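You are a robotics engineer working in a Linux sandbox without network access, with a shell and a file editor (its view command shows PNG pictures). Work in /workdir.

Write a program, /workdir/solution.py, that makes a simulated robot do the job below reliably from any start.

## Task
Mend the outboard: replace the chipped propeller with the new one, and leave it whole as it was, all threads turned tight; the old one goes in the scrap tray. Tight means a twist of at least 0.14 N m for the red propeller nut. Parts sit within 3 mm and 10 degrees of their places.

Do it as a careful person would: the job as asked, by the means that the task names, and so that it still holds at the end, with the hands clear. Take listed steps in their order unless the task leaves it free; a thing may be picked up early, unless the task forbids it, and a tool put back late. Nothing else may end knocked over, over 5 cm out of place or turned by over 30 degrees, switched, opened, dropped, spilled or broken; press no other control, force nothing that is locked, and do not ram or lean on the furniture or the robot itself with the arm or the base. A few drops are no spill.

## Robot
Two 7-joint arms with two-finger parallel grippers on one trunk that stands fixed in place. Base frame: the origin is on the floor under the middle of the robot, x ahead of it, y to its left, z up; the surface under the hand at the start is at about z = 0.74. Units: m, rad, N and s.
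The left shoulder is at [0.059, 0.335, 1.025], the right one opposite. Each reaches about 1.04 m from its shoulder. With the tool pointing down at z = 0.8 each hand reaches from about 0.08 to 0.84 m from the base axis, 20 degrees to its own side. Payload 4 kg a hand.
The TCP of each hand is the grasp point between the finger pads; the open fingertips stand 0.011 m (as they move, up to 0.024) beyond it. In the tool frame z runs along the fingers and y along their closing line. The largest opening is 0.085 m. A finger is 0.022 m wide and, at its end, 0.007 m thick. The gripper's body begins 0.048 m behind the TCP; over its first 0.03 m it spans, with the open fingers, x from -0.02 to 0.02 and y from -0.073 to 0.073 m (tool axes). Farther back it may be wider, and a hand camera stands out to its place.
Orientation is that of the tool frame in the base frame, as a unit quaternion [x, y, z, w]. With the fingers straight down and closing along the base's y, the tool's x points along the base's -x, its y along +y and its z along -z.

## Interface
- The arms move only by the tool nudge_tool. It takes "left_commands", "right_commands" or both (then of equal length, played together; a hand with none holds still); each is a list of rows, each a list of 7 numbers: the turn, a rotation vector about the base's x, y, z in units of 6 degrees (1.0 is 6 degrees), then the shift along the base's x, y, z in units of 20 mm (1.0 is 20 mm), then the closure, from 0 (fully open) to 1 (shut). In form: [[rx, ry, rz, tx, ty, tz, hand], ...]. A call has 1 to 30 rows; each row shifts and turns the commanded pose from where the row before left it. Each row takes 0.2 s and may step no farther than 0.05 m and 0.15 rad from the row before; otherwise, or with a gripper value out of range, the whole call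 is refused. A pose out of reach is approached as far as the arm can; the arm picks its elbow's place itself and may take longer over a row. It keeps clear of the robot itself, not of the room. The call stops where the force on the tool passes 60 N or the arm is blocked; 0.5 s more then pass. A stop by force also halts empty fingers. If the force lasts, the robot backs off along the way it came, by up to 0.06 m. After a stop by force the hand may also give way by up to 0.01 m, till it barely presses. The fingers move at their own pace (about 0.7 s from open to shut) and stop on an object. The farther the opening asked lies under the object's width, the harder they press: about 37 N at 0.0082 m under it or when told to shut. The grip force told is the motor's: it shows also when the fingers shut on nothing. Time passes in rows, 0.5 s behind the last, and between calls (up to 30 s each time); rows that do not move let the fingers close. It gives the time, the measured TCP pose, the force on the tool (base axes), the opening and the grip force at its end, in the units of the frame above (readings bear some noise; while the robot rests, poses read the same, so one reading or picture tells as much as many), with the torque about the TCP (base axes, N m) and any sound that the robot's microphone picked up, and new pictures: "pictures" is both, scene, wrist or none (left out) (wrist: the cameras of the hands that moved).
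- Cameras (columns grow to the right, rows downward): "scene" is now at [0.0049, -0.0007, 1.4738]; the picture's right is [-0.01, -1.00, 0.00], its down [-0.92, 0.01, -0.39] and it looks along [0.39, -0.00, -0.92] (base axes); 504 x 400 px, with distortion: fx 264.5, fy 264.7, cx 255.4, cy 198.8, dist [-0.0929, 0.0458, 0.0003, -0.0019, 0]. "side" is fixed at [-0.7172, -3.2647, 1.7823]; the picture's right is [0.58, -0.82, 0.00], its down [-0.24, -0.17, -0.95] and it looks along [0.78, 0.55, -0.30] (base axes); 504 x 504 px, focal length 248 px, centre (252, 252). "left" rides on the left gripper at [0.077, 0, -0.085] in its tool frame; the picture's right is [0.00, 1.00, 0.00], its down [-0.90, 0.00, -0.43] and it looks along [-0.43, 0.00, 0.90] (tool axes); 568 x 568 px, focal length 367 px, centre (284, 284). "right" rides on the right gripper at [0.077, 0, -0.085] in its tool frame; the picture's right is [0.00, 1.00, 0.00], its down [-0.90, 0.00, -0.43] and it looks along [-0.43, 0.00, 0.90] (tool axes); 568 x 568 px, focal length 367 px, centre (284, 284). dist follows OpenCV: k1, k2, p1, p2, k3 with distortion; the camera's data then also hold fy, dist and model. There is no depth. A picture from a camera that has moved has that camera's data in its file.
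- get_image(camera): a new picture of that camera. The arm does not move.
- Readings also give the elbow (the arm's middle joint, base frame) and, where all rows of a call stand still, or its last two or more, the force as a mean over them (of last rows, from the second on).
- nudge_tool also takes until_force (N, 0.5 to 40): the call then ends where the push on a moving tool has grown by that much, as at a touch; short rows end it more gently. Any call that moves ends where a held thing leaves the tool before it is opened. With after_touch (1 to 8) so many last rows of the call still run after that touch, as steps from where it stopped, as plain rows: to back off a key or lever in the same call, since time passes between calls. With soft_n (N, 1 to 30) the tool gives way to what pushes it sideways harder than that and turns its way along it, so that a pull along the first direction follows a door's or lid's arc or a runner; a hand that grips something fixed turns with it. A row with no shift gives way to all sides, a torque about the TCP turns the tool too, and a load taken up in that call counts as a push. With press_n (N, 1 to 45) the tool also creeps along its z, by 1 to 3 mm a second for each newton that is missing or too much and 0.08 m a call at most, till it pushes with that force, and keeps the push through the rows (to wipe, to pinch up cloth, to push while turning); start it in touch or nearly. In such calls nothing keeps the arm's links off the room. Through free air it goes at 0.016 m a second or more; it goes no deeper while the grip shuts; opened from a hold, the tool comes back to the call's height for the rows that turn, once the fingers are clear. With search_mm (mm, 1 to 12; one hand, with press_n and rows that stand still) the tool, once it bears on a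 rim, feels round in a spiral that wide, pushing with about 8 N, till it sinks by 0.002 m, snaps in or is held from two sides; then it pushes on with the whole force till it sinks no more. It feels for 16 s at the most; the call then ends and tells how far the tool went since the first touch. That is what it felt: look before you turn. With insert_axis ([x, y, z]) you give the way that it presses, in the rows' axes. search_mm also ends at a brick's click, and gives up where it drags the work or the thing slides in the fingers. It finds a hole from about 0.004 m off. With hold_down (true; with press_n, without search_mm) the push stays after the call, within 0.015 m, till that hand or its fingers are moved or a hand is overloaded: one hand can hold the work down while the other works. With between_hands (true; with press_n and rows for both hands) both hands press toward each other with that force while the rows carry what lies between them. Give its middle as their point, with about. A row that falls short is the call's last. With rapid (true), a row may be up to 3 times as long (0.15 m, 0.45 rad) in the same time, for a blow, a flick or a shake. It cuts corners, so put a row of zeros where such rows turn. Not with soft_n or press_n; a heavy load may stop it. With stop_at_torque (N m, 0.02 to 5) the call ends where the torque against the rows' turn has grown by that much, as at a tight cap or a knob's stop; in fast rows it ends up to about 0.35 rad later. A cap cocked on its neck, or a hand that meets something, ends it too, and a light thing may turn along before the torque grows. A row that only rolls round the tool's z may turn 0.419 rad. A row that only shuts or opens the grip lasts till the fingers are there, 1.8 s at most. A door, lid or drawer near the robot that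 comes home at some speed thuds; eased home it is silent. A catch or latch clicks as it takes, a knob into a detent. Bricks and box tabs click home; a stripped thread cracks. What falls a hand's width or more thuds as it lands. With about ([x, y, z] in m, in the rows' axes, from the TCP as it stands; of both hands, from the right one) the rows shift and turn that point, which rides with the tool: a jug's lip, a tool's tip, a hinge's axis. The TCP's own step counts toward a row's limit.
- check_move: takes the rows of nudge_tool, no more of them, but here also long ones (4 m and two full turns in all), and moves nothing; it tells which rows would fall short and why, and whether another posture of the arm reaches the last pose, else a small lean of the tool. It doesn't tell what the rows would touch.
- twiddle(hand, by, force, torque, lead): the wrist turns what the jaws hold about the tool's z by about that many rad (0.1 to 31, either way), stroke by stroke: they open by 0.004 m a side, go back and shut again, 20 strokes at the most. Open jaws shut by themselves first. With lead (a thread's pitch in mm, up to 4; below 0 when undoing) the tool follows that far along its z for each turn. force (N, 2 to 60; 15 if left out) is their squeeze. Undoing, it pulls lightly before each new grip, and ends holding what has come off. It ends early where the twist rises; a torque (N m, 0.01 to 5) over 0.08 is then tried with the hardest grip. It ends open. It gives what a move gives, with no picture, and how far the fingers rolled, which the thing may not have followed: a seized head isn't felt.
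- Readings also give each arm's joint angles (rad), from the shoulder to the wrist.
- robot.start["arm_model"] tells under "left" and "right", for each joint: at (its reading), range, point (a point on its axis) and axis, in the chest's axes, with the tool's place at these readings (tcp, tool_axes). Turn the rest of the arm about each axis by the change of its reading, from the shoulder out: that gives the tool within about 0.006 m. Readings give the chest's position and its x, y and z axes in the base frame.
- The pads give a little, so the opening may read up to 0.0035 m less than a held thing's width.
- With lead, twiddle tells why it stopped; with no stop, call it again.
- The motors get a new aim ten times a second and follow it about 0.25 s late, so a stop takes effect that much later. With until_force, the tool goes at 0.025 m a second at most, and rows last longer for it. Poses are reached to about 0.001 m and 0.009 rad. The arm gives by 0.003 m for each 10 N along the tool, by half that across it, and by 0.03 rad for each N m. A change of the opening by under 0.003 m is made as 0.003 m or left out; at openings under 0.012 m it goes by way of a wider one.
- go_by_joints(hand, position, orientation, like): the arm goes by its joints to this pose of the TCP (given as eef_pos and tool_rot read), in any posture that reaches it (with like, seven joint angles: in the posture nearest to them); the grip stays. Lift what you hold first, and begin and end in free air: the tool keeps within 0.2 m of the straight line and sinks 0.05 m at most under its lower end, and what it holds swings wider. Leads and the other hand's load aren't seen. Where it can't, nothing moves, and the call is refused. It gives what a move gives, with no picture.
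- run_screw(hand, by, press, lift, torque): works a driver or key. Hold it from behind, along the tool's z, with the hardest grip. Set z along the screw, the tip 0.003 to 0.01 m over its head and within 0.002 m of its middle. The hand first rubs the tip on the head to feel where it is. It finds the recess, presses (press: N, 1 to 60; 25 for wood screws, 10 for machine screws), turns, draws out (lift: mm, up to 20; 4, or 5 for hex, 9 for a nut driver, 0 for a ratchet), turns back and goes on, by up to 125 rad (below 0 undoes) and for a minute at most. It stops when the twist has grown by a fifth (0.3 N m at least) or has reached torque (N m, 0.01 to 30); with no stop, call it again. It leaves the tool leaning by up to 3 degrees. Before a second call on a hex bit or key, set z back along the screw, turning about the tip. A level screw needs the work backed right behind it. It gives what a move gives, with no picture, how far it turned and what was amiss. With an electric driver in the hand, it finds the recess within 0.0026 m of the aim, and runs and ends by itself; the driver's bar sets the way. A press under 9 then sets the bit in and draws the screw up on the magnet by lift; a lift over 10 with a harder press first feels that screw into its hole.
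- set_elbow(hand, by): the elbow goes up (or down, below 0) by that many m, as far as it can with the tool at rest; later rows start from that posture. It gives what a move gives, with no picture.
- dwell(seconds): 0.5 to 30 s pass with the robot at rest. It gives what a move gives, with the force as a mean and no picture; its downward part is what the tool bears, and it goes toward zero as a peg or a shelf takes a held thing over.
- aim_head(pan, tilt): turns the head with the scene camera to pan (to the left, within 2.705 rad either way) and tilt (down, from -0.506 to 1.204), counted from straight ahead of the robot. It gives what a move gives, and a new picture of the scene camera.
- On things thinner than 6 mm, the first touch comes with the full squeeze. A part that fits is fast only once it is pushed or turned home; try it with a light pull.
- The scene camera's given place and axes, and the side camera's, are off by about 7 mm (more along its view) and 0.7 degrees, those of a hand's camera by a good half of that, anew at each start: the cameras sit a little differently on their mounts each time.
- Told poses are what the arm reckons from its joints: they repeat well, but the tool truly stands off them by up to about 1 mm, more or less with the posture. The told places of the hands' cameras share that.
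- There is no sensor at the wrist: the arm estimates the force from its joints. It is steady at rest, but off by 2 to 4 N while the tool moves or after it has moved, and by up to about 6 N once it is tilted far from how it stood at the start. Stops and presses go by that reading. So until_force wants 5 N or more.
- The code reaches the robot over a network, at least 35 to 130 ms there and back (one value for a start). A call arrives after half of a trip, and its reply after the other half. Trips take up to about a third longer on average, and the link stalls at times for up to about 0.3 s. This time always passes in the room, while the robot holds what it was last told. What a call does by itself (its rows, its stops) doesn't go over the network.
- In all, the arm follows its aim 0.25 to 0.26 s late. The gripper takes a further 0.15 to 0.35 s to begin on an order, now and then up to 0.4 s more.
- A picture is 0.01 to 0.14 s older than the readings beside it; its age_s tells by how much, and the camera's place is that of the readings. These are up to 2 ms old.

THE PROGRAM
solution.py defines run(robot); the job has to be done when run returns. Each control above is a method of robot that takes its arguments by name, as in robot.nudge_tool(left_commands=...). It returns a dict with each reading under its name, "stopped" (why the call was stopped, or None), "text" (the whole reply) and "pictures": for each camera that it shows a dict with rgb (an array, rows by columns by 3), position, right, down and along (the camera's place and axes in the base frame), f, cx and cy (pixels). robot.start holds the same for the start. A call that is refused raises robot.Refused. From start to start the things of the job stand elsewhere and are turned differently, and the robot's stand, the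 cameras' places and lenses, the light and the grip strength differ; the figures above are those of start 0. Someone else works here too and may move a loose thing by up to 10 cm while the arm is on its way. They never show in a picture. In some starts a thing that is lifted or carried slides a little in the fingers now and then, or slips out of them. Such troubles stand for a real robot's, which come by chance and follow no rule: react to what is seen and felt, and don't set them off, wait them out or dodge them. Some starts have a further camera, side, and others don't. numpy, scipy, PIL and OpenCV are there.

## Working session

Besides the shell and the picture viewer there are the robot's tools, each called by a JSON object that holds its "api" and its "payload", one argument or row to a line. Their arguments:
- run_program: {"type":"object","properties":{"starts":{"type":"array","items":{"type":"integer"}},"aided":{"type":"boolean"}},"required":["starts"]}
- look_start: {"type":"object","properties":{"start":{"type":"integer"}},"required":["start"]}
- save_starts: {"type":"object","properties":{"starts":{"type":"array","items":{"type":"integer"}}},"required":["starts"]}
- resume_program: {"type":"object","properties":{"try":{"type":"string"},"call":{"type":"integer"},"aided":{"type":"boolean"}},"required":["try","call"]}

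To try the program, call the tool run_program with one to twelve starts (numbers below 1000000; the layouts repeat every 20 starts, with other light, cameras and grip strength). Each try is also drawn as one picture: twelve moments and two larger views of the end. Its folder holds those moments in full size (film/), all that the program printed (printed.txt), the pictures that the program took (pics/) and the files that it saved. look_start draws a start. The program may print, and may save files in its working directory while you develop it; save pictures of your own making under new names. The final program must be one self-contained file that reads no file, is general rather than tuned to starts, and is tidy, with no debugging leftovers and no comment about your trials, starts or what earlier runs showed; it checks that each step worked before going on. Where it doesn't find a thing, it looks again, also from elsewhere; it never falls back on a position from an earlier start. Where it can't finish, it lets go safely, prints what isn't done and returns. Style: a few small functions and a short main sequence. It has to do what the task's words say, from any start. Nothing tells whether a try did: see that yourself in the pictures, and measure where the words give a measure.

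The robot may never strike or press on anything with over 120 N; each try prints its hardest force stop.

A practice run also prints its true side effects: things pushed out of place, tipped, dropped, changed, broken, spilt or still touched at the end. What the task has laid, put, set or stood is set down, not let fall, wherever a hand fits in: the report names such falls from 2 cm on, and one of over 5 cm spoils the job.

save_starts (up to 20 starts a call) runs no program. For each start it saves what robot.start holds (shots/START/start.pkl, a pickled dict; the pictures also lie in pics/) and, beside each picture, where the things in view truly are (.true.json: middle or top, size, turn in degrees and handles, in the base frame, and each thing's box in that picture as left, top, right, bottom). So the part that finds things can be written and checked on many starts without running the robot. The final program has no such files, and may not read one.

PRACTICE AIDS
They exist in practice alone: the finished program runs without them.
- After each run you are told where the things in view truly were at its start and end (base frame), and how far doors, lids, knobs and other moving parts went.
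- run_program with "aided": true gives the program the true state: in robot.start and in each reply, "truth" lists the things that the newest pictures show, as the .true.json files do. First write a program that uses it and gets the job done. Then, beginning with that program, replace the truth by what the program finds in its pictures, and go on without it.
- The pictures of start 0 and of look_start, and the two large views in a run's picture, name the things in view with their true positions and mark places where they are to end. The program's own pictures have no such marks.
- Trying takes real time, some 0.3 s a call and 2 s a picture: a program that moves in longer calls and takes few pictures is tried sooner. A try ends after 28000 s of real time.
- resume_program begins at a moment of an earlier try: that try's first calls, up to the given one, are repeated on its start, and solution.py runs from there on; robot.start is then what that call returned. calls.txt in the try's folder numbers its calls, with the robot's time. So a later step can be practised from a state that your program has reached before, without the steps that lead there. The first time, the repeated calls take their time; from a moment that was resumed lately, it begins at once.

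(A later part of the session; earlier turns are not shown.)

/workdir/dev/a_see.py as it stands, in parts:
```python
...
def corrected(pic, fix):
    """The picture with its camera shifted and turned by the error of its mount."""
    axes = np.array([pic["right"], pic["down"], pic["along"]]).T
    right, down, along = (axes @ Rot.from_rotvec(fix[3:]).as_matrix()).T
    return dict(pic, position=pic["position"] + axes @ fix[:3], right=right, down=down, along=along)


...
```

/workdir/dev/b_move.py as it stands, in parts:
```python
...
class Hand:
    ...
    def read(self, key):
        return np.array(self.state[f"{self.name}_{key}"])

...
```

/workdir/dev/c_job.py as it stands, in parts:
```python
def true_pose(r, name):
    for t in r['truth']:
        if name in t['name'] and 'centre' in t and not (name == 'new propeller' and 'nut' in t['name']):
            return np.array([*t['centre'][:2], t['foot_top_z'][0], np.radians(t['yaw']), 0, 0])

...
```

```bash
cd /workdir/dev; cat b_move.py; echo ------------; cat c_job.py; echo ------------; cat z_log.py; echo -----; cat ../runs/009_start6/log.txt
```

```text
# ---------------------------------------------------------------- moving

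def upright(yaw):
    """Fingers straight down; at yaw 0 they close along y."""
    return Rot.from_euler("z", yaw) * Rot.from_quat([0, 1, 0, 0])


def wrapped(angle, period):
    return (angle + period / 2) % period - period / 2


class Hand:
    """One arm with its camera. Its wrist turns freely toward yaws of the sign of `side`."""

    def __init__(self, robot, name):
        self.robot, self.name = robot, name
        self.side = 1 if name == "left" else -1
        self.state = robot.start
        self.opening = 0.085
        self.fix = np.zeros(6)
        self.shaft = None

    def read(self, key):
        return np.array(self.state[f"{self.name}_{key}"])

    @property
    def pos(self):
        return self.read("eef_pos")

    @property
    def rot(self):
        return Rot.from_quat(self.read("tool_rot"))

    def yaw_of(self, rot):
        x = rot.apply([-1, 0, 0])
        return wrapped(np.arctan2(x[1], x[0]) - self.side * 2.0, 2 * np.pi) + self.side * 2.0

    def look(self):
        self.state = self.robot.get_image(camera=self.name)
        return corrected(self.state["pictures"][self.name], self.fix)

    def play(self, turn, shift, shares, **options):
        """Turn and shift the tool, each row making its share of the way. Tells why it stopped."""
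        closure = float(np.clip(1 - self.opening / 0.085, 0, 1))
        whole = np.r_[np.divide(turn, np.radians(6)), np.divide(shift, 0.02)]
        rows = [[*(share * whole).tolist(), closure] for share in shares]
        for k in range(0, len(rows), 30):
            self.state = self.robot.nudge_tool(**{f"{self.name}_commands": rows[k:k + 30]}, **options)
            if self.state["stopped"]:
                return self.state["stopped"]
        return None

    def glide(self, pos, rot, step=0.035, **options):
        shift = pos - self.pos
        about = self.yaw_of(rot) - self.yaw_of(self.rot)
        turn = about * UP + (Rot.from_rotvec(-about * UP) * rot * self.rot.inv()).as_rotvec()
        n = int(1.3 * max(np.linalg.norm(shift) / step, np.linalg.norm(turn) / 0.14)) + 1
        pace = np.minimum(1.0, 1.4 * np.sin(np.pi * (np.arange(n) + 0.5) / n))
        return self.play(turn, shift, [*(pace / pace.sum()), 0], **options)

    def go(self, pos, rot=None, within=0.004, step=0.035):
        """Move in free air, and correct what is left over until the TCP is within so much."""
        rot = upright(self.yaw_of(self.rot)) if rot is None else rot
        for _ in range(5):
            stopped = self.glide(pos, rot, step)
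            miss = max(np.linalg.norm(pos - self.pos), 0.06 * (rot * self.rot.inv()).magnitude())
            if stopped or miss < within:
                break
        if miss > 0.01:
            raise Trouble(f"the {self.name} hand did not get to {np.round(pos, 3)}: {stopped}")

    def lower(self, z, force=6):
        """Go straight down to this height; true if something is met on the way."""
        n = min(30, int(abs(self.pos[2] - z) / 0.002) + 1)
        return bool(self.play(np.zeros(3), (z - self.pos[2]) * UP, [1 / n] * n, until_force=force))

    def rise(self, z, step=0.02):
        if z > self.pos[2]:
            self.glide(np.r_[self.pos[:2], z], self.rot, step)

    def grip(self, opening):
        self.opening = opening
        self.play(np.zeros(3), np.zeros(3), [0])

    def holds(self, part):
        return self.opening == 0 and abs(self.read("grip_width") - part.width) < 0.006

    def rest(self):
        self.rise(0.96)
        self.go(np.array([0.42, self.shaft[1] + self.side * 0.35, 0.99]), upright(self.side * 0.5))


def posture(start, tcp, yaw, elbow, near):
    """The left arm's joint angles that put the upright tool and the elbow at these places."""
    model = start["arm_model"]["left"]

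    def misses(q):
        turn, shift, joints = np.eye(3), np.array(start["chest position"]), []
        for angle, at, point, axis in zip(q, model["at"], model["point"], model["axis"]):
            joints.append(turn @ point + shift)
            turn = turn @ Rot.from_rotvec((angle - at) * np.array(axis)).as_matrix()
            shift = joints[-1] - turn @ point
        axes = turn @ np.transpose(model["tool_axes"]) - upright(yaw).as_matrix()
        return np.r_[turn @ model["tcp"] + shift - tcp, 0.3 * axes.ravel(), 0.05 * (joints[3] - elbow), 0.001 * (q - near)]
    low, high = [-1.7, 0.03, -3, 0.1, -3, -2, -3], [1.7, 2.1, 3, 2.5, 3, 2, 3]
    return least_squares(misses, np.clip(near, low, high), bounds=(low, high)).x


def duck(left, cord):
    """Swing the left elbow away from the cord, stretch the arm and pass it under the cord's end."""
    start = left.robot.start
    shoulder, elbow, wrist = (np.array(start["arm_model"]["left"]["point"]) + start["chest position"])[[1, 3, 5]]
    upper, fore, hand = np.linalg.norm(elbow - shoulder), np.linalg.norm(wrist - elbow), wrist - left.pos

    def elbow_circle(wrist):
        span = np.linalg.norm(wrist - shoulder)
        along = (wrist - shoulder) / span
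        outward = np.cross(UP, along) / np.linalg.norm(along[:2])
        reach = (upper ** 2 - fore ** 2 + span ** 2) / (2 * span)
        return shoulder + reach * along, np.sqrt(upper ** 2 - reach ** 2) * np.array([np.cross(along, outward), outward])
    centre, (top, outward) = elbow_circle(wrist)
    swing = np.arctan2((elbow - centre) @ outward, (elbow - centre) @ top)
    away = 1 if cord is None else -np.sign((cord - elbow[:2]) @ outward[:2])
    stretched = [shoulder[0] + 0.61, shoulder[1] - 0.08, CORD_END - 0.04]
    keys = [[*wrist, swing], [*wrist[:2], min(wrist[2], CORD_END - 0.05), 0.7 * away],
            [*stretched, 0.9 * away], [*stretched, 1.1], [0.45, 0.36, CORD_END - 0.11, 1.2]]
    vias = np.concatenate([np.linspace(a, b, n + 1)[1:] for a, b, n in zip(keys, keys[1:], (4, 2, 2, 1))])
    for k, (*wrist, swing) in enumerate(vias):
        centre, axes = elbow_circle(np.array(wrist))
        tcp, yaw = wrist - hand, min(0.3 * (k + 1), 0.9)
        q = posture(start, tcp, yaw, centre + [np.cos(swing), np.sin(swing)] @ axes, left.read("joint angles"))
        left.state = left.robot.go_by_joints(hand="left", position=tcp.tolist(),
                                             orientation=upright(yaw).as_quat().tolist(), like=q.tolist())
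        print('   want', q.round(2), 'got', left.read('joint angles'), left.read('elbow'))  #DEV
        if left.state["stopped"]:
            raise Trouble(f"the left arm did not get past the cord: {left.state['stopped']}")

------------

def true_pose(r, name):
    for t in r['truth']:
        if name in t['name'] and 'centre' in t and not (name == 'new propeller' and 'nut' in t['name']):
            return np.array([*t['centre'][:2], t['foot_top_z'][0], np.radians(t['yaw']), 0, 0])

def find_shaft(hand, guess):
    sightings = []
    for back, z, yaw in ((0.03, 0.98, 0), (0.03, 0.98, 1), (0, 0.92, 1), (0, 0.92, 0.5), (0, 0.92, 0)):
        hand.go(np.array([guess[0] - back, guess[1], z]), upright(hand.side * yaw * QUARTER))
        pic = hand.look()
        spot = min(red_spots(pic, NUT.seat + NUT.height / 2), key=lambda s: np.linalg.norm(s[:2] - guess))
        sightings.append((pic, project(pic, spot)))
    hand.fix, hand.shaft, miss = calibrate(sightings, np.r_[guess, NUT.seat + NUT.height / 2])

def in_hand(hand, part):
    pic = hand.look()
    guess = np.r_[hand.pos - part.hold * UP, hand.yaw_of(hand.rot), 0, 0]
    pose, score = refine(pic, part.rims, guess, [0.002, 0.002, 0.002, 0, 0.02, 0.02])
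    print('   held', part.name, (hand.rot.inv().apply(pose[:3] - hand.pos) * 1000).round(1), np.degrees(pose[3:]).round(1), round(score, 2))
    return pose

def take(hand, part, pose, yaw):
    hand.opening = part.width + 0.022
    hand.go(np.r_[pose[:2], max(pose[2] + part.hold + 0.03, 0)], upright(yaw), within=0.0006)
    hand.look()
    hand.lower(pose[2] + part.hold)
    hand.grip(0)
    in_hand(hand, part)
    hand.rise(CARRY + part.hold, step=0.008 if pose[2] > 0.8 else 0.02)
    in_hand(hand, part)

def put(hand, part, xy, z, yaw):
    hand.go(np.r_[xy, CARRY + part.hold], upright(yaw))
    in_hand(hand, part)
    hand.go(np.r_[xy, z + part.hold + 0.015])
    in_hand(hand, part)
    hand.lower(z + part.hold - 0.01)
    hand.grip(part.width + 0.02)
    hand.rise(0.95)
    hand.look()

def fetch(hand, part, xy):
    hand.go(np.r_[xy, 0.95], upright(0))
    hand.look()
    pose = true_pose(hand.state, part.name)
    yaw = wrapped(pose[3] - 1.2, np.pi) + 1.2 if part is NEW else 0
    hand.go(np.r_[pose[:2], 0.86], upright(yaw))
    pic = hand.look()
    pose = true_pose(hand.state, part.name)
    seen, score = refine(pic, part.rims, np.r_[pose[:3], pose[3] + QUARTER, 0, 0], [0.002, 0.002, 0.001, 0, 0, 0])
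    print('   seen', ((seen - pose)[:3] * 1000).round(1), round(score, 2))
    take(hand, part, np.r_[pose[:2] if part is NUT else seen[:2], BENCH], yaw)

def fit(hand, part, yaw):
    hand.go(np.r_[hand.shaft, CARRY + part.hold], upright(yaw))
    hand.go(np.r_[hand.shaft, SHAFT_TIP + 0.005 + part.hold], upright(yaw))
    pose = in_hand(hand, part)
    if part is NUT: pose[:2] = hand.pos[:2]
    hand.go(hand.pos + np.r_[hand.shaft - pose[:2], -0.002], upright(yaw), within=0.0003)
    hand.lower(part.seat + part.hold - 0.004)
    print('   above seat', hand.pos[2] - part.hold - part.seat)
    in_hand(hand, part)

def run(robot):
    left, right = Hand(robot, "left"), Hand(robot, "right")
    head, nut, cord = survey(robot)
    right.go(np.array([0.42, nut[1] - 0.35, 1.08]), upright(-0.5))
    duck(left, cord)
    find_shaft(left, nut); left.rest()
    find_shaft(right, nut)
    S = right.shaft
    right.opening = 0.05
    right.go(np.r_[S, 0.935], upright(0), within=0.0005); right.lower(NUT.seat + NUT.hold); right.grip(0)
    for _ in range(4):
        right.state = robot.twiddle(hand='right', by=-25, force=30, lead=-PITCH_MM, torque=0.6)
        if right.state['stopped']: break
    right.rise(CARRY + NUT.hold, 0.008); in_hand(right, NUT)
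    spots = {NUT.name: S + [-0.125, -0.13], ANODE.name: S + [-0.125, -0.22], WASHER.name: S + [-0.125, -0.31]}
    put(right, NUT, spots['nut'], BENCH, 0)
    for part in (ANODE, WASHER):
        right.go(np.r_[S, 0.95], upright(0))
        if part is ANODE:
            for y in (-QUARTER, -QUARTER / 2, 0):
                right.go(np.r_[S, 0.925], upright(y)); right.look()
        take(right, part, np.r_[S, part.seat], 0)
        put(right, part, spots[part.name], BENCH, 0)
    right.go(np.r_[S, 0.95], upright(-QUARTER))
    take(right, OLD, np.r_[S, OLD.seat], -QUARTER)
    put(right, OLD, S + [0, -0.262], TRAY_FLOOR, -QUARTER)
    right.rest()
    fetch(left, NEW, S + [0.03, 0.25])
    fit(left, NEW, QUARTER)
    left.grip(0.072); left.rise(0.95); left.look(); left.rest()
    for part in (WASHER, ANODE):
        fetch(right, part, spots[part.name])
        fit(right, part, 0)
        right.grip(part.width + 0.015); right.rise(0.95); right.look()
    fetch(right, NUT, spots['nut'])
    fit(right, NUT, 0)
    for _ in range(4):
        right.state = robot.twiddle(hand='right', by=25, force=20, lead=PITCH_MM, torque=0.25)
        right.look()
        if right.state['stopped'] or right.pos[2] < NUT.seat + NUT.hold + 0.001: break
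    right.opening = 0.06
    right.rise(0.95); right.look(); right.rest()
------------

import sys as _sys, json as _json
class _Log:
    def __init__(s, robot):
        s._r = robot; s.start = robot.start; s.Refused = robot.Refused; s.n = 0
    def __getattr__(s, name):
        f = getattr(s._r, name)
        def call(**kw):
            r = f(**kw); s.n += 1
            h = kw.get('hand') or kw.get('camera') or ('left' if 'left_commands' in kw else 'right')
            if h == 'scene' or name == 'aim_head': print(f'#{s.n}', name, kw); return r
            o = {k: v for k, v in kw.items() if k not in ('left_commands', 'right_commands', 'hand', 'like', 'position', 'orientation', 'camera')}
            e = (Rot.from_quat(r[h + '_tool_rot']) * Rot.from_quat([0, 1, 0, 0]).inv()).as_euler('ZYX', degrees=True).round(1)
            if name == 'get_image':
                T = [(t['name'].split()[-2][:4] + t['name'].split()[-1][:3], t['centre'], t['yaw'], t['tilt']) for t in r.get('truth', []) if 'centre' in t and 'leaflet' not in t['name'] and any(w in t['name'] for w in ('prop', 'anode', 'washer', 'tray'))]
                print(f'#{s.n} look {h[0]}', r['pictures'][h]['position'].tolist(), 'TRUTH', _json.dumps(T))
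            else:
                x = [l for l in r['text'].split('\n') if ':' not in l[:34] and 'joints allow' not in l or l.startswith(('sound', 'heard', 'hardest', 'fingers', 'strokes', 'search'))]
                print(f'#{s.n} t{r["clock"]:.0f}', name[:7], h[0], o or '', r[h + '_eef_pos'], e, 'F', r[h + '_wrist_force'], 'w', r[h + '_grip_width'], r[h + '_gripper_force'], 'E', r[h + '_elbow'][2], ('STOP ' + r['stopped'][:110]) if r['stopped'] else '', [l[:150] for l in x if l != r['stopped']] or '')
            return r
        return call
_run = run
def run(robot):
    out = _sys.stdout
    np.set_printoptions(suppress=True, linewidth=200)
    with open('log.txt', 'w') as f:
        _sys.stdout = f
        try:
            _run(_Log(robot))
        except Exception:
            import traceback; traceback.print_exc(file=f)
        finally:
            _sys.stdout = out
    L = open('log.txt').read().split('\n')
    print('\n'.join(l[:160] for l in L if l and (l[0] not in '# ' or l.startswith('  File')))[-700:])
-----
#1 aim_head {'pan': -0.75, 'tilt': 1.0}
#2 aim_head {'pan': 0.0, 'tilt': 0.5}
#3 aim_head {'pan': 0.75, 'tilt': 1.0}
   cal [  0.4   1.3 -18.8  -5.9   3.8  -2.7] [ 0.4217 -0.0063] [-0.1 -0.1  0.   0.   0.   0.1  0.1  0. ]
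#4 aim_head {'pan': 1.5, 'tilt': 0.0}
#5 aim_head {'pan': 1.1, 'tilt': 0.0}
#6 aim_head {'pan': 0.7, 'tilt': 0.0}
#7 aim_head {'pan': 0.3, 'tilt': 0.0}
#8 aim_head {'pan': 0.0, 'tilt': 1.0}
   nut [ 0.42174609 -0.00626952] cord [-0.253  0.382]
#9 t15 nudge_t r  [0.4198, -0.3568, 1.0803] [-28.8   0.1  -0.3] F [0.0, -0.5, 2.3] w 0.0852 0.1 E 1.442  
#10 t18 go_by_j l  [0.4007, 0.2255, 1.0816] [17.1  0.  -0.2] F [0.1, -1.3, -2.7] w 0.0852 0.0 E 1.4431  
   want [ 0.65  0.11  0.41  1.64 -0.04  1.41  2.6 ] got [ 0.597  0.105  0.346  1.637 -0.04   1.403  2.597] [0.1009 0.309  1.4431]
#11 t20 go_by_j l  [0.4008, 0.2252, 1.0708] [34.4  0.3 -0. ] F [-0.8, -0.5, -2.6] w 0.0852 0.1 E 1.4379  
   want [ 1.32  0.2   1.25  1.68 -0.19  1.4   2.5 ] got [ 1.243  0.176  1.136  1.679 -0.166  1.393  2.459] [0.0939 0.258  1.4379]
#12 t22 go_by_j l  [0.4005, 0.2253, 1.0601] [51.3  0.2 -0.1] F [0.9, -0.5, -0.6] w 0.0852 0.1 E 1.428  
   want [ 1.43  0.33  1.51  1.71 -0.33  1.42  2.37] got [ 1.391  0.276  1.408  1.714 -0.279  1.391  2.309] [0.092  0.2131 1.428 ]
#13 t23 go_by_j l  [0.4007, 0.225, 1.0506] [51.8  0.1 -0.1] F [0.2, -2.5, -1.3] w 0.0852 0.0 E 1.4111  
   want [ 1.43  0.46  1.65  1.74 -0.46  1.46  2.53] got [ 1.422  0.393  1.571  1.738 -0.401  1.417  2.45 ] [0.0962 0.166  1.4111]
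#14 t25 go_by_j l  [0.5346, 0.2404, 1.0554] [51.7  0.   0. ] F [0.2, -2.0, -2.3] w 0.0852 0.0 E 1.3681  
   want [ 0.86  0.64  1.29  1.32 -0.62  1.61  2.58] got [ 0.829  0.602  1.189  1.319 -0.553  1.571  2.527] [0.2309 0.1569 1.3681]
#15 t28 go_by_j l  [0.6689, 0.2555, 1.0598] [51.7  0.   0. ] F [0.0, -1.6, -2.2] w 0.0852 0.1 E 1.289  
   want [ 0.39  0.9   1.07  0.62 -0.8   1.86  2.41] got [ 0.379  0.88   0.979  0.621 -0.726  1.843  2.386] [0.3668 0.2162 1.289 ]
#16 t31 go_by_j l  [0.6688, 0.2555, 1.0605] [51.4 -0.1  0.3] F [-0.5, 1.1, -0.8] w 0.0852 0.1 E 1.3151  
   want [ 0.12  0.81  0.01  0.59 -0.    1.74  2.12] got [ 0.134  0.81   0.044  0.585 -0.028  1.751  2.133] [0.3631 0.295  1.3151]
#17 t34 go_by_j l  [0.6689, 0.2551, 1.06] [51.3 -0.2  0.1] F [0.6, -1.3, -0.5] w 0.0852 0.1 E 1.27  
   want [-0.12  0.96 -1.13  0.57  0.89  1.87  1.83] got [-0.119  0.962 -1.14   0.565  0.897  1.878  1.829] [0.3981 0.3791 1.27  ]
#18 t38 go_by_j l  [0.449, 0.3603, 0.9902] [51.8  0.1 -0.1] F [-0.1, -4.3, -1.0] w 0.0852 0.1 E 1.297  
   want [-0.93  0.91 -1.72  1.73  0.9   1.59  1.38] got [-0.937  0.881 -1.691  1.726  0.871  1.56   1.408] [0.2399 0.596  1.297 ]
#19 t42 nudge_t l  [0.3919, -0.0069, 0.9799] [-0.3 -0.1  0.2] F [0.6, -1.5, -0.8] w 0.0852 0.1 E 1.277  
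Traceback (most recent call last):
  File "solution.py", line 470, in run
    _run(_Log(robot))
    ~~~~^^^^^^^^^^^^^
  File "solution.py", line 405, in run
    find_shaft(left, nut); left.rest()
    ~~~~~~~~~~^^^^^^^^^^^
  File "solution.py", line 346, in find_shaft
    pic = hand.look()
  File "solution.py", line 237, in look
    self.state = self.robot.get_image(camera=self.name)
                 ~~~~~~~~~~~~~~~~~~~~^^^^^^^^^^^^^^^^^^
  File "solution.py", line 454, in call
    e = (Rot.from_quat(r[h + '_tool_rot']) * Rot.from_quat([0, 1, 0, 0]).inv()).as_euler('ZYX', degrees=True).round(1)
                       ~^^^^^^^^^^^^^^^^^
KeyError: 'left_tool_rot'
```

```bash
cd /workdir/dev
python3 - <<'E'
s=open('b_move.py').read()
s=s.replace('''        self.state = self.robot.get_image(camera=self.name)
        return corrected(self.state["pictures"][self.name], self.fix)
''','''        reply = self.robot.get_image(camera=self.name)
        self.reply = reply  #DEV
        return corrected(reply["pictures"][self.name], self.fix)
''')
open('b_move.py','w').write(s)
s=open('c_job.py').read()
s=s.replace("true_pose(hand.state,","true_pose(hand.reply,")
open('c_job.py','w').write(s)
s=open('z_log.py').read()
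e="            e = (Rot.from_quat(r[h + '_tool_rot']) * Rot.from_quat([0, 1, 0, 0]).inv()).as_euler('ZYX', degrees=True).round(1)\n"
s=s.replace(e,"")
s=s.replace("            else:\n                x =","            else:\n    "+e+"                x =")
open('z_log.py','w').write(s)
E
cat a_see.py b_move.py c_job.py z_log.py > ../solution.py; python3 -c "import ast;ast.parse(open('../solution.py').read())"; cat geo.py fit.py mont.py; cat ../shots/6/pics/000_scene.true.json | head -60
```

```text
import numpy as np, cv2, json, pickle
from PIL import Image
from scipy.spatial.transform import Rotation as Rot
from scipy.ndimage import map_coordinates, gaussian_filter1d
def load(path):
    c = json.load(open(path[:-4] + '.json'))
    c = {k: (np.array(v, float) if isinstance(v, list) else v) for k, v in c.items()}
    c['rgb'] = np.array(Image.open(path).convert('RGB'))
    return c
def start(i): return pickle.load(open(f'/workdir/shots/{i % 20}/start.pkl', 'rb'))
def things(i):
    import glob
    T = {}
    for f in glob.glob(f'/workdir/shots/{i % 20}/pics/*.true.json'):
        for t in json.load(open(f))['things']:
            if 'centre' in t: T[t['name']] = t
    return T
def project(c, P):
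    d = np.asarray(P) - c['position']
    z = np.maximum(d @ c['along'], 1e-3)
    x, y = d @ c['right'] / z, d @ c['down'] / z
    if 'dist' in c:
        k1, k2, p1, p2, k3 = c['dist']; r = x * x + y * y; g = 1 + k1 * r + k2 * r * r + k3 * r ** 3
        x, y = x * g + 2 * p1 * x * y + p2 * (r + 2 * x * x), y * g + p1 * (r + 2 * y * y) + 2 * p2 * x * y
    return np.stack([c['f'] * x + c['cx'], c.get('fy', c['f']) * y + c['cy']], -1)
def sample(img, uv):
    uv = np.asarray(uv, np.float32)
    return cv2.remap(img, uv[..., 0], uv[..., 1], cv2.INTER_LINEAR)
from geo import *
from headcal import corrected, on_plane
from collections import namedtuple

def ring(radius, z, near_only=False, lobes=0.0, n=48):
    """A rim as rows of point, tangent and whether only its side toward the camera shows."""
    a = np.linspace(0, 2 * np.pi, n, endpoint=False)
    r = radius + lobes * np.cos(6 * a)
    return loop(np.c_[r * np.cos(a), r * np.sin(a), np.full(n, z)], near_only)

def loop(points, near_only=False):
    tangent = np.roll(points, -1, 0) - np.roll(points, 1, 0)
    return np.c_[points, tangent / np.linalg.norm(tangent, axis=1)[:, None], np.full(len(points), near_only)]

Part = namedtuple('Part', 'name width height rims')
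NUT = Part('nut', 0.0315, 0.019, np.vstack([ring(0.0146, 0.019, lobes=0.0011, n=72), ring(0.0162, 0.001, True, lobes=0.0013, n=72)]))
ANODE = Part('anode', 0.0372, 0.014, np.vstack([ring(0.0173, 0.014), ring(0.0186, 0.0127), ring(0.0186, 0.0013, True), ring(0.0067, 0.014, n=24)]))
WASHER = Part('washer', 0.0293, 0.008, np.vstack([ring(0.0138, 0.008), ring(0.0146, 0.0072), ring(0.0146, 0.0008, True), ring(0.0058, 0.008, n=24)]))
HUB = Part('hub', 0.0513, 0.034, np.vstack([ring(0.0242, 0.034), ring(0.0257, 0.0325), ring(0.036, 0.0, True), ring(0.0053, 0.034, n=24)]))

def edges(pic, blur):
    light = cv2.GaussianBlur(np.log(pic['rgb'].astype(np.float32) + 25), (0, 0), blur)
    gy, gx = np.gradient(light * blur, axis=(0, 1))
    return np.dstack([(gx * gx).sum(2), (gx * gy).sum(2), (gy * gy).sum(2)])

def placed(rims, poses):
    turn = Rot.from_euler('ZYX', poses[:, 3:]).as_matrix().transpose(0, 2, 1)
    return rims[:, :3] @ turn + poses[:, None, :3], rims[:, 3:6] @ turn

def match(pic, tensor, rims, poses):
    points, tangents = placed(rims, poses)
    uv = project(pic, points)
    t = project(pic, points + 0.0005 * tangents) - uv
    tx, ty = np.moveaxis(t / (np.linalg.norm(t, axis=-1, keepdims=True) + 1e-9), -1, 0)
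    xx, xy, yy = np.moveaxis(sample(tensor, uv), -1, 0)
    across = np.clip(xx * ty * ty - 2 * xy * tx * ty + yy * tx * tx, 0, None)
    strength = np.clip(np.sqrt(across) - np.sqrt(np.clip(xx + yy - across, 0, None)), 0, None)
    out, view = points - poses[:, None, :3], pic['position'] - points
    facing = (out * view)[..., :2].sum(-1) / (np.linalg.norm(out[..., :2], axis=-1) * np.linalg.norm(view[..., :2], axis=-1) + 1e-9)
    weight = np.where(rims[:, 6], np.clip(3 * facing - 1, 0, 1), 1)
    return (weight * strength / (strength + 0.08)).sum(1) / weight.sum(1)

def refine(pic, rims, pose, spread):
    rng = np.random.default_rng(0)
    cov = np.diag(np.square(spread))
    for blur in (2.0, 1.3, 0.9):
        tensor = edges(pic, blur)
        for _ in range(6):
            poses = rng.multivariate_normal(pose, cov, 400)
            score = match(pic, tensor, rims, poses)
            best = poses[np.argsort(score)[-40:]]
            pose, cov = best.mean(0), 0.25 * cov + np.cov(best.T)
    return pose, score.max()

def draw(pic, rims, pose, half=85, k=4):
    uv = project(pic, placed(rims, np.array([pose]))[0][0]); c = uv.mean(0).astype(int)
    im = cv2.warpAffine(pic['rgb'], np.array([[k, 0, (half - c[0]) * k], [0, k, (half - c[1]) * k]], float), (2 * half * k, 2 * half * k), flags=cv2.INTER_CUBIC)
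    im = (255 * (im / 255.) ** 0.7).astype(np.uint8)
    for p, r in zip(uv, rims): cv2.circle(im, tuple(np.round((p - c + half) * k).astype(int)), 1, (0, 255, 255) if r[6] else (0, 255, 0), -1)
    return im[::-1, ::-1]
def sheet(ims, cols, out='/workdir/m0.png'):
    ims = list(ims); ims += [ims[0] * 0] * (-len(ims) % cols)
    Image.fromarray(np.vstack([np.hstack(ims[k:k + cols]) for k in range(0, len(ims), cols)])).save(out)

if __name__ == '__main__':
    import time
    R = '/workdir/runs/'
    T = [(NUT, '004_start0/pics/007_right', [0.423, -0.055, 0.884]), (NUT, '004_start0/pics/002_right', [0.423, -0.055, 0.884]), (ANODE, '006_start0/pics/049_right', [0.423, -0.055, 0.927]),
         (WASHER, '006_start0/pics/064_right', [0.423, -0.055, 0.925]), (HUB, '002_start0/pics/023_left', [0.459, 0.179, 0.74]), (ANODE, '006_start0/pics/056_right', [0.308, -0.256, 0.74])]
    ims = []
    for part, f, g in T:
        pic = load(R + f + '.png'); t0 = time.time()
        pose, s = refine(pic, part.rims, np.r_[g, 0, 0, 0], [0.003, 0.003, 0.003, 0.2 if part is NUT else 0, 0.03, 0.03])
        print(part.name, ((pose[:3] - g) * 1000).round(1), np.degrees(pose[3:]).round(1), round(s, 2), round(time.time() - t0, 2))
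        ims.append(draw(pic, part.rims, pose, 75, 3))
    sheet(ims, 3)
import sys
from PIL import Image, ImageDraw
# usage: mont.py out cols scale rot files...
out, cols, sc, rot = sys.argv[1], int(sys.argv[2]), float(sys.argv[3]), int(sys.argv[4])
ims = []
for f in sys.argv[5:]:
    crop = None
    if ':' in f:
        f, c = f.split(':'); crop = tuple(map(int, c.split(',')))
    im = Image.open(f).convert('RGB')
    if crop: im = im.crop(crop)
    if rot: im = im.rotate(rot)
    im = im.resize((int(im.width * sc), int(im.height * sc)), Image.LANCZOS)
    ImageDraw.Draw(im).text((3, 3), '/'.join(f.split('/')[-3::2]), fill=(255, 0, 255))
    ims.append(im)
w = max(i.width for i in ims); h = max(i.height for i in ims)
W = Image.new('RGB', (w * cols, h * ((len(ims) + cols - 1) // cols)))
for k, im in enumerate(ims): W.paste(im, ((k % cols) * w, (k // cols) * h))
W.save(out)
{"time_s": 0.0, "things": [{"name": "new propeller", "centre": [0.549, 0.299, 0.757], "size": [0.184, 0.072, 0.034], "yaw": -121.0, "tilt": 0, "foot_top_z": [0.74, 0.774], "box": [165, 177, 201, 206]}, {"name": "brass thrust washer", "centre": [0.423, -0.005, 0.866], "size": [0.029, 0.029, 0.008], "yaw": -90.0, "tilt": 0, "foot_top_z": [0.862, 0.87]}, {"name": "zinc anode", "centre": [0.423, -0.005, 0.877], "size": [0.037, 0.037, 0.014], "yaw": -90.0, "tilt": 0, "foot_top_z": [0.87, 0.884], "box": [259, 202, 273, 211]}, {"name": "red propeller nut", "centre": [0.423, -0.005, 0.893], "size": [0.032, 0.035, 0.019], "yaw": -90.0, "tilt": 0, "foot_top_z": [0.884, 0.903], "box": [260, 196, 273, 207]}, {"name": "chipped propeller", "centre": [0.423, -0.005, 0.845], "size": [0.184, 0.072, 0.034], "yaw": -90.0, "tilt": 0, "foot_top_z": [0.828, 0.862], "box": [236, 202, 296, 224]}, {"name": "scrap tray", "top":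 [0.423, -0.267, 0.743], "size": [0.236, 0.136], "yaw": 90.0}]}
```

{"api": "run_program", "payload": {
  "starts": [6],
  "aided": true
}}

```text
start 6: the program ran to its end; ended at 309 s after 58 calls; force stops 0; side effects: propeller nut is still touched; picture: runs/010_start6/film.png
truly, at the start (base frame, m): new propeller middle [0.549, 0.299, 0.757], turned -121.0 degrees; brass thrust washer middle [0.423, -0.005, 0.866], turned -90.0 degrees; zinc anode middle [0.423, -0.005, 0.877], turned -90.0 degrees; red propeller nut middle [0.423, -0.005, 0.893], turned -90.0 degrees; chipped propeller middle [0.423, -0.005, 0.845], turned -90.0 degrees; scrap tray top [0.423, -0.267, 0.743], turned 90.0 degrees
truly, at the end (base frame, m): new propeller middle [0.549, 0.299, 0.757], turned -121.0 degrees; brass thrust washer middle [0.423, -0.005, 0.866], turned -90.0 degrees; zinc anode middle [0.423, -0.005, 0.877], turned -90.0 degrees; red propeller nut middle [0.382, -0.024, 0.911], turned 15.0 degrees; chipped propeller middle [0.423, -0.005, 0.845], turned -90.0 degrees; scrap tray top [0.423, -0.267, 0.743], turned 90.0 degrees; electric outboard leaflet middle [0.612, -0.083, 0.873], turned -90.0 degrees; scrap tray middle [0.423, -0.267, 0.755], turned -90.0 degrees; distributor cap middle [0.513, 0.62, 0.79], turned -90.0 degrees
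Traceback (most recent call last):
  File "solution.py", line 471, in run
  File "solution.py", line 416, in run
  File "solution.py", line 370, in put
  File "solution.py", line 269, in go
<run_path>.Trouble: the right hand did not get to [ 0.298 -0.133  0.936]: None
```

```bash
cd /workdir; tail -n +28 runs/010_start6/log.txt | cut -c1-330; ls runs/010_start6 runs/010_start6/pics
```

```text
#18 t38 go_by_j l  [0.4488, 0.3599, 0.9907] [51.7 -0.1 -0. ] F [0.1, -4.1, -1.1] w 0.0852 0.1 E 1.298  
   want [-0.93  0.91 -1.72  1.73  0.9   1.59  1.38] got [-0.935  0.88  -1.691  1.728  0.873  1.562  1.407] [0.2399 0.595  1.298 ]
#19 t42 nudge_t l  [0.3912, -0.0063, 0.9794] [-0.2  0.3 -0.1] F [0.9, -2.3, -0.7] w 0.0852 0.1 E 1.277  
#20 look l [0.3157, -0.0054, 1.0642] TRUTH [["newpro", [0.549, 0.299, 0.757], -121.0, 0], ["zincano", [0.423, -0.005, 0.877], -90.0, 0], ["propnut", [0.423, -0.005, 0.893], -90.0, 0], ["chippro", [0.423, -0.005, 0.845], -90.0, 0], ["scratra", [0.423, -0.267, 0.755], -90.0, 0]]
#21 t46 nudge_t l  [0.3916, -0.0063, 0.9805] [89.8 -0.3 -0.2] F [0.3, -1.0, -2.1] w 0.0852 0.1 E 1.3431  
#22 look l [0.3918, -0.0832, 1.0645] TRUTH [["newpro", [0.549, 0.299, 0.757], -121.0, 0], ["zincano", [0.423, -0.005, 0.877], -90.0, 0], ["propnut", [0.423, -0.005, 0.893], -90.0, 0], ["chippro", [0.423, -0.005, 0.845], -90.0, 0], ["scratra", [0.423, -0.267, 0.755], -90.0, 0]]
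#23 t47 nudge_t l  [0.4207, -0.0053, 0.9196] [90.3  0.1 -0.1] F [-0.7, -0.5, -1.8] w 0.0852 0.1 E 1.313  
#24 look l [0.4222, -0.0817, 1.0043] TRUTH [["newpro", [0.549, 0.299, 0.757], -121.0, 0], ["zincano", [0.423, -0.005, 0.877], -90.0, 0], ["propnut", [0.423, -0.005, 0.893], -90.0, 0], ["chippro", [0.423, -0.005, 0.845], -90.0, 0], ["scratra", [0.423, -0.267, 0.755], -90.0, 0]]
#25 t49 nudge_t l  [0.4204, -0.0066, 0.9205] [44.8  0.3  0.2] F [-1.0, -1.3, -0.1] w 0.0852 0.1 E 1.2809  
#26 look l [0.3672, -0.0602, 1.0054] TRUTH [["newpro", [0.549, 0.299, 0.757], -121.0, 0], ["zincano", [0.423, -0.005, 0.877], -90.0, 0], ["propnut", [0.423, -0.005, 0.893], -90.0, 0], ["chippro", [0.423, -0.005, 0.845], -90.0, 0], ["scratra", [0.423, -0.267, 0.755], -90.0, 0]]
#27 t52 nudge_t l  [0.4212, -0.0059, 0.92] [ 0.  -0.5 -0.2] F [-0.4, -1.4, -1.6] w 0.0852 0.1 E 1.2518  
#28 look l [0.3442, -0.0053, 1.0034] TRUTH [["newpro", [0.549, 0.299, 0.757], -121.0, 0], ["zincano", [0.423, -0.005, 0.877], -90.0, 0], ["propnut", [0.423, -0.005, 0.893], -90.0, 0], ["chippro", [0.423, -0.005, 0.845], -90.0, 0], ["scratra", [0.423, -0.267, 0.755], -90.0, 0]]
   cal [  2.    2.3 -10.3 -10.6   6.1  -6.1] [ 0.4236 -0.0042] [ 0.2  0.1 -0.1  0.   0.5  0.4 -1.  -0.4  0.4 -0.1]
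#29 t53 nudge_t l  [0.421, -0.0056, 0.9599] [ 0.1 -0.5 -0.1] F [-1.0, -0.4, -2.6] w 0.0852 0.1 E 1.267  
#30 t57 nudge_t l  [0.4201, 0.3456, 0.9903] [28.4 -0.1  0.3] F [1.0, -1.8, -0.5] w 0.0852 0.1 E 1.2919  
#31 t60 nudge_t r  [0.3912, -0.0053, 0.9798] [-0.1  0.1 -0.1] F [-1.4, -1.5, 2.3] w 0.0852 0.1 E 1.408  
#32 look r [0.3142, -0.0045, 1.0647] TRUTH [["newpro", [0.549, 0.299, 0.757], -121.0, 0], ["zincano", [0.423, -0.005, 0.877], -90.0, 0], ["propnut", [0.423, -0.005, 0.893], -90.0, 0], ["chippro", [0.423, -0.005, 0.845], -90.0, 0], ["scratra", [0.423, -0.267, 0.755], -90.0, 0]]
#33 t64 nudge_t r  [0.3906, -0.0064, 0.9798] [-90.2   0.2  -0.3] F [0.6, -1.9, 1.5] w 0.0852 0.1 E 1.4079  
#34 look r [0.3909, 0.0705, 1.065] TRUTH [["newpro", [0.549, 0.299, 0.757], -121.0, 0], ["zincano", [0.423, -0.005, 0.877], -90.0, 0], ["propnut", [0.423, -0.005, 0.893], -90.0, 0], ["chippro", [0.423, -0.005, 0.845], -90.0, 0], ["scratra", [0.423, -0.267, 0.755], -90.0, 0]]
#35 t66 nudge_t r  [0.4213, -0.0064, 0.9196] [-90.2  -0.2   0.3] F [-1.4, -0.4, 1.4] w 0.0852 0.0 E 1.3859  
#36 look r [0.4209, 0.0716, 1.004] TRUTH [["newpro", [0.549, 0.299, 0.757], -121.0, 0], ["zincano", [0.423, -0.005, 0.877], -90.0, 0], ["propnut", [0.423, -0.005, 0.893], -90.0, 0], ["chippro", [0.423, -0.005, 0.845], -90.0, 0], ["scratra", [0.423, -0.267, 0.755], -90.0, 0]]
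#37 t68 nudge_t r  [0.4203, -0.0055, 0.9205] [-44.7  -0.1   0.1] F [-0.6, -1.4, 1.4] w 0.0852 0.0 E 1.3882  
#38 look r [0.3655, 0.0493, 1.005] TRUTH [["newpro", [0.549, 0.299, 0.757], -121.0, 0], ["zincano", [0.423, -0.005, 0.877], -90.0, 0], ["propnut", [0.423, -0.005, 0.893], -90.0, 0], ["chippro", [0.423, -0.005, 0.845], -90.0, 0], ["scratra", [0.423, -0.267, 0.755], -90.0, 0]]
#39 t70 nudge_t r  [0.4213, -0.0062, 0.92] [ 0.   0.  -0.1] F [-0.3, -0.4, 0.5] w 0.0852 0.2 E 1.386  
#40 look r [0.3443, -0.0052, 1.0049] TRUTH [["newpro", [0.549, 0.299, 0.757], -121.0, 0], ["zincano", [0.423, -0.005, 0.877], -90.0, 0], ["propnut", [0.423, -0.005, 0.893], -90.0, 0], ["chippro", [0.423, -0.005, 0.845], -90.0, 0], ["scratra", [0.423, -0.267, 0.755], -90.0, 0]]
   cal [  1.2  -2.9   0.6 -11.   -3.5 -17.2] [ 0.4228 -0.0031] [ 0.1  0.2 -0.2 -0.2  0.6 -0.7 -1.4  1.   0.8 -0.3]
#41 t72 nudge_t r  [0.4226, -0.0031, 0.9352] [ 0.   0.  -0.1] F [0.9, -1.1, 1.2] w 0.0504 0.1 E 1.389  
#42 t75 nudge_t r {'until_force': 6} [0.4224, -0.0035, 0.9098] [-0.   0.1 -0.1] F [-0.1, -1.1, 2.3] w 0.0504 0.2 E 1.3821  
#43 t77 nudge_t r  [0.4225, -0.0048, 0.9107] [-0.1  0.1 -0.3] F [-1.1, -3.2, 2.9] w 0.0316 37.3 E 1.3821  
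#44 t152 twiddle r {'by': -25, 'force': 30, 'lead': -1.5, 'torque': 0.6} [0.4232, -0.0043, 0.9152] [69.6  0.2 -0. ] F [0.9, -0.7, -0.7] w 0.0472 0.0 E 1.3139  ['fingers rolled: -13.788', 'strokes: 5']
#45 t224 twiddle r {'by': -25, 'force': 30, 'lead': -1.5, 'torque': 0.6} [0.4228, -0.0049, 0.9196] [69.5 -0.8 -0.1] F [-0.8, -0.8, 1.5] w 0.0472 0.0 E 1.3192  ['fingers rolled: -12.566', 'strokes: 5']
#46 t295 twiddle r {'by': -25, 'force': 30, 'lead': -1.5, 'torque': 0.6} [0.4224, -0.0056, 0.9285] [70.  -0.8  0.1] F [0.2, -0.4, 2.3] w 0.0316 36.8 E 1.3139 STOP it has come off its thread and is still held ['fingers rolled: -12.566', 'strokes: 5']
#47 t296 nudge_t r  [0.4226, -0.0055, 0.9367] [70.  -0.9  0.1] F [0.6, 0.2, 1.9] w 0.0316 37.2 E 1.316  
#48 look r [0.396, -0.0784, 1.0205] TRUTH [["newpro", [0.549, 0.299, 0.757], -121.0, 0], ["zincano", [0.423, -0.005, 0.877], -90.0, 0], ["propnut", [0.423, -0.005, 0.916], -20.0, 1], ["chippro", [0.423, -0.005, 0.845], -90.0, 0], ["scratra", [0.423, -0.267, 0.755], -90.0, 0]]
   held nut [-5.   1.1 34.9] [-290.     4.3   -1.3] 0.58
#49 t299 nudge_t r  [0.4086, -0.0189, 0.9367] [98.7 -0.7  0.1] F [-2.1, -2.1, 1.8] w 0.0316 36.8 E 1.0919  ['right hand out of reach, approached as far as the arm can: row 10 (row 10: joint 6, 7 at its end (1 is at the shoulder); short by 0.003 m and 0.105 ra']
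#50 t300 nudge_t r  [0.4064, -0.019, 0.9356] [99.2 -0.6 -0.4] F [-0.4, -0.4, 1.8] w 0.0316 36.5 E 1.092  ['right hand out of reach, approached as far as the arm can: row 1 (row 1: joint 6, 7 at its end (1 is at the shoulder); short by 0.004 m and 0.14 rad)']
#51 t301 nudge_t r  [0.4003, -0.0207, 0.9352] [100.6  -1.2  -0.5] F [-1.0, -1.8, 1.4] w 0.0316 37.2 E 1.091  ['right hand out of reach, approached as far as the arm can: row 5 (row 5: joint 6, 7 at its end (1 is at the shoulder); short by 0.001 m and 0.052 rad)']
#52 t302 nudge_t r  [0.3994, -0.0205, 0.9354] [101.1  -1.   -1. ] F [-1.3, -0.6, 1.0] w 0.0316 37.1 E 1.0918  ['right hand out of reach, approached as far as the arm can: row 1 (row 1: joint 6, 7 at its end (1 is at the shoulder); short by 0.004 m and 0.14 rad)']
#53 t304 nudge_t r  [0.3947, -0.0223, 0.9341] [102.1  -1.   -0.9] F [-0.7, 0.5, 1.2] w 0.0316 36.4 E 1.089  ['right hand out of reach, approached as far as the arm can: row 5 (row 5: joint 6, 7 at its end (1 is at the shoulder); short by 0.001 m and 0.052 rad)']
#54 t304 nudge_t r  [0.393, -0.0221, 0.9342] [102.6  -0.8  -1.4] F [-0.3, -0.9, 0.6] w 0.0316 36.4 E 1.0902  ['right hand out of reach, approached as far as the arm can: row 1 (row 1: joint 6, 7 at its end (1 is at the shoulder); short by 0.003 m and 0.14 rad)']
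#55 t306 nudge_t r  [0.388, -0.0237, 0.9337] [103.7  -1.3  -1.5] F [0.5, -1.0, 1.2] w 0.0316 36.4 E 1.0891  ['right hand out of reach, approached as far as the arm can: row 5 (row 5: joint 6, 7 at its end (1 is at the shoulder); short by 0.001 m and 0.052 rad)']
#56 t307 nudge_t r  [0.3871, -0.0246, 0.9339] [104.2  -1.2  -1.9] F [0.0, -1.3, 1.0] w 0.0316 37.3 E 1.09  ['right hand out of reach, approached as far as the arm can: row 1 (row 1: joint 6, 7 at its end (1 is at the shoulder); short by 0.003 m and 0.14 rad)']
#57 t308 nudge_t r  [0.3823, -0.0249, 0.9326] [105.7  -1.2  -2. ] F [0.5, -0.7, 1.0] w 0.0316 36.7 E 1.0891  ['right hand out of reach, approached as far as the arm can: row 5 (row 5: joint 6, 7 at its end (1 is at the shoulder); short by 0.001 m and 0.052 rad)']
#58 t309 nudge_t r  [0.3816, -0.0258, 0.9317] [105.7  -1.1  -2.2] F [-0.5, -2.4, 0.1] w 0.0316 36.8 E 1.086  ['right hand out of reach, approached as far as the arm can: row 1 (row 1: joint 6, 7 at its end (1 is at the shoulder); short by 0.003 m and 0.14 rad)']
Traceback (most recent call last):
  File "solution.py", line 471, in run
    _run(_Log(robot))
    ~~~~^^^^^^^^^^^^^
  File "solution.py", line 416, in run
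    put(right, NUT, spots['nut'], BENCH, 0)
    ~~~^^^^^^^^^^^^^^^^^^^^^^^^^^^^^^^^^^^^
  File "solution.py", line 370, in put
    hand.go(np.r_[xy, CARRY + part.hold], upright(yaw))
    ~~~~~~~^^^^^^^^^^^^^^^^^^^^^^^^^^^^^^^^^^^^^^^^^^^^
  File "solution.py", line 269, in go
    raise Trouble(f"the {self.name} hand did not get to {np.round(pos, 3)}: {stopped}")
<run_path>.Trouble: the right hand did not get to [ 0.298 -0.133  0.936]: None
runs/010_start6:
calls.txt
film
film.png
log.txt
pics
printed.txt
solution.py

runs/010_start6/pics:
000_left.json
000_left.png
000_right.json
000_right.png
000_scene.json
000_scene.png
000_side.json
000_side.png
001_scene.json
001_scene.png
002_scene.json
002_scene.png
003_scene.json
003_scene.png
004_scene.json
004_scene.png
005_scene.json
005_scene.png
006_scene.json
006_scene.png
007_scene.json
007_scene.png
008_scene.json
008_scene.png
024_left.json
024_left.png
027_left.json
027_left.png
029_left.json
029_left.png
031_left.json
031_left.png
034_left.json
034_left.png
039_right.json
039_right.png
041_right.json
041_right.png
044_right.json
044_right.png
046_right.json
046_right.png
048_right.json
048_right.png
060_right.json
060_right.png
```

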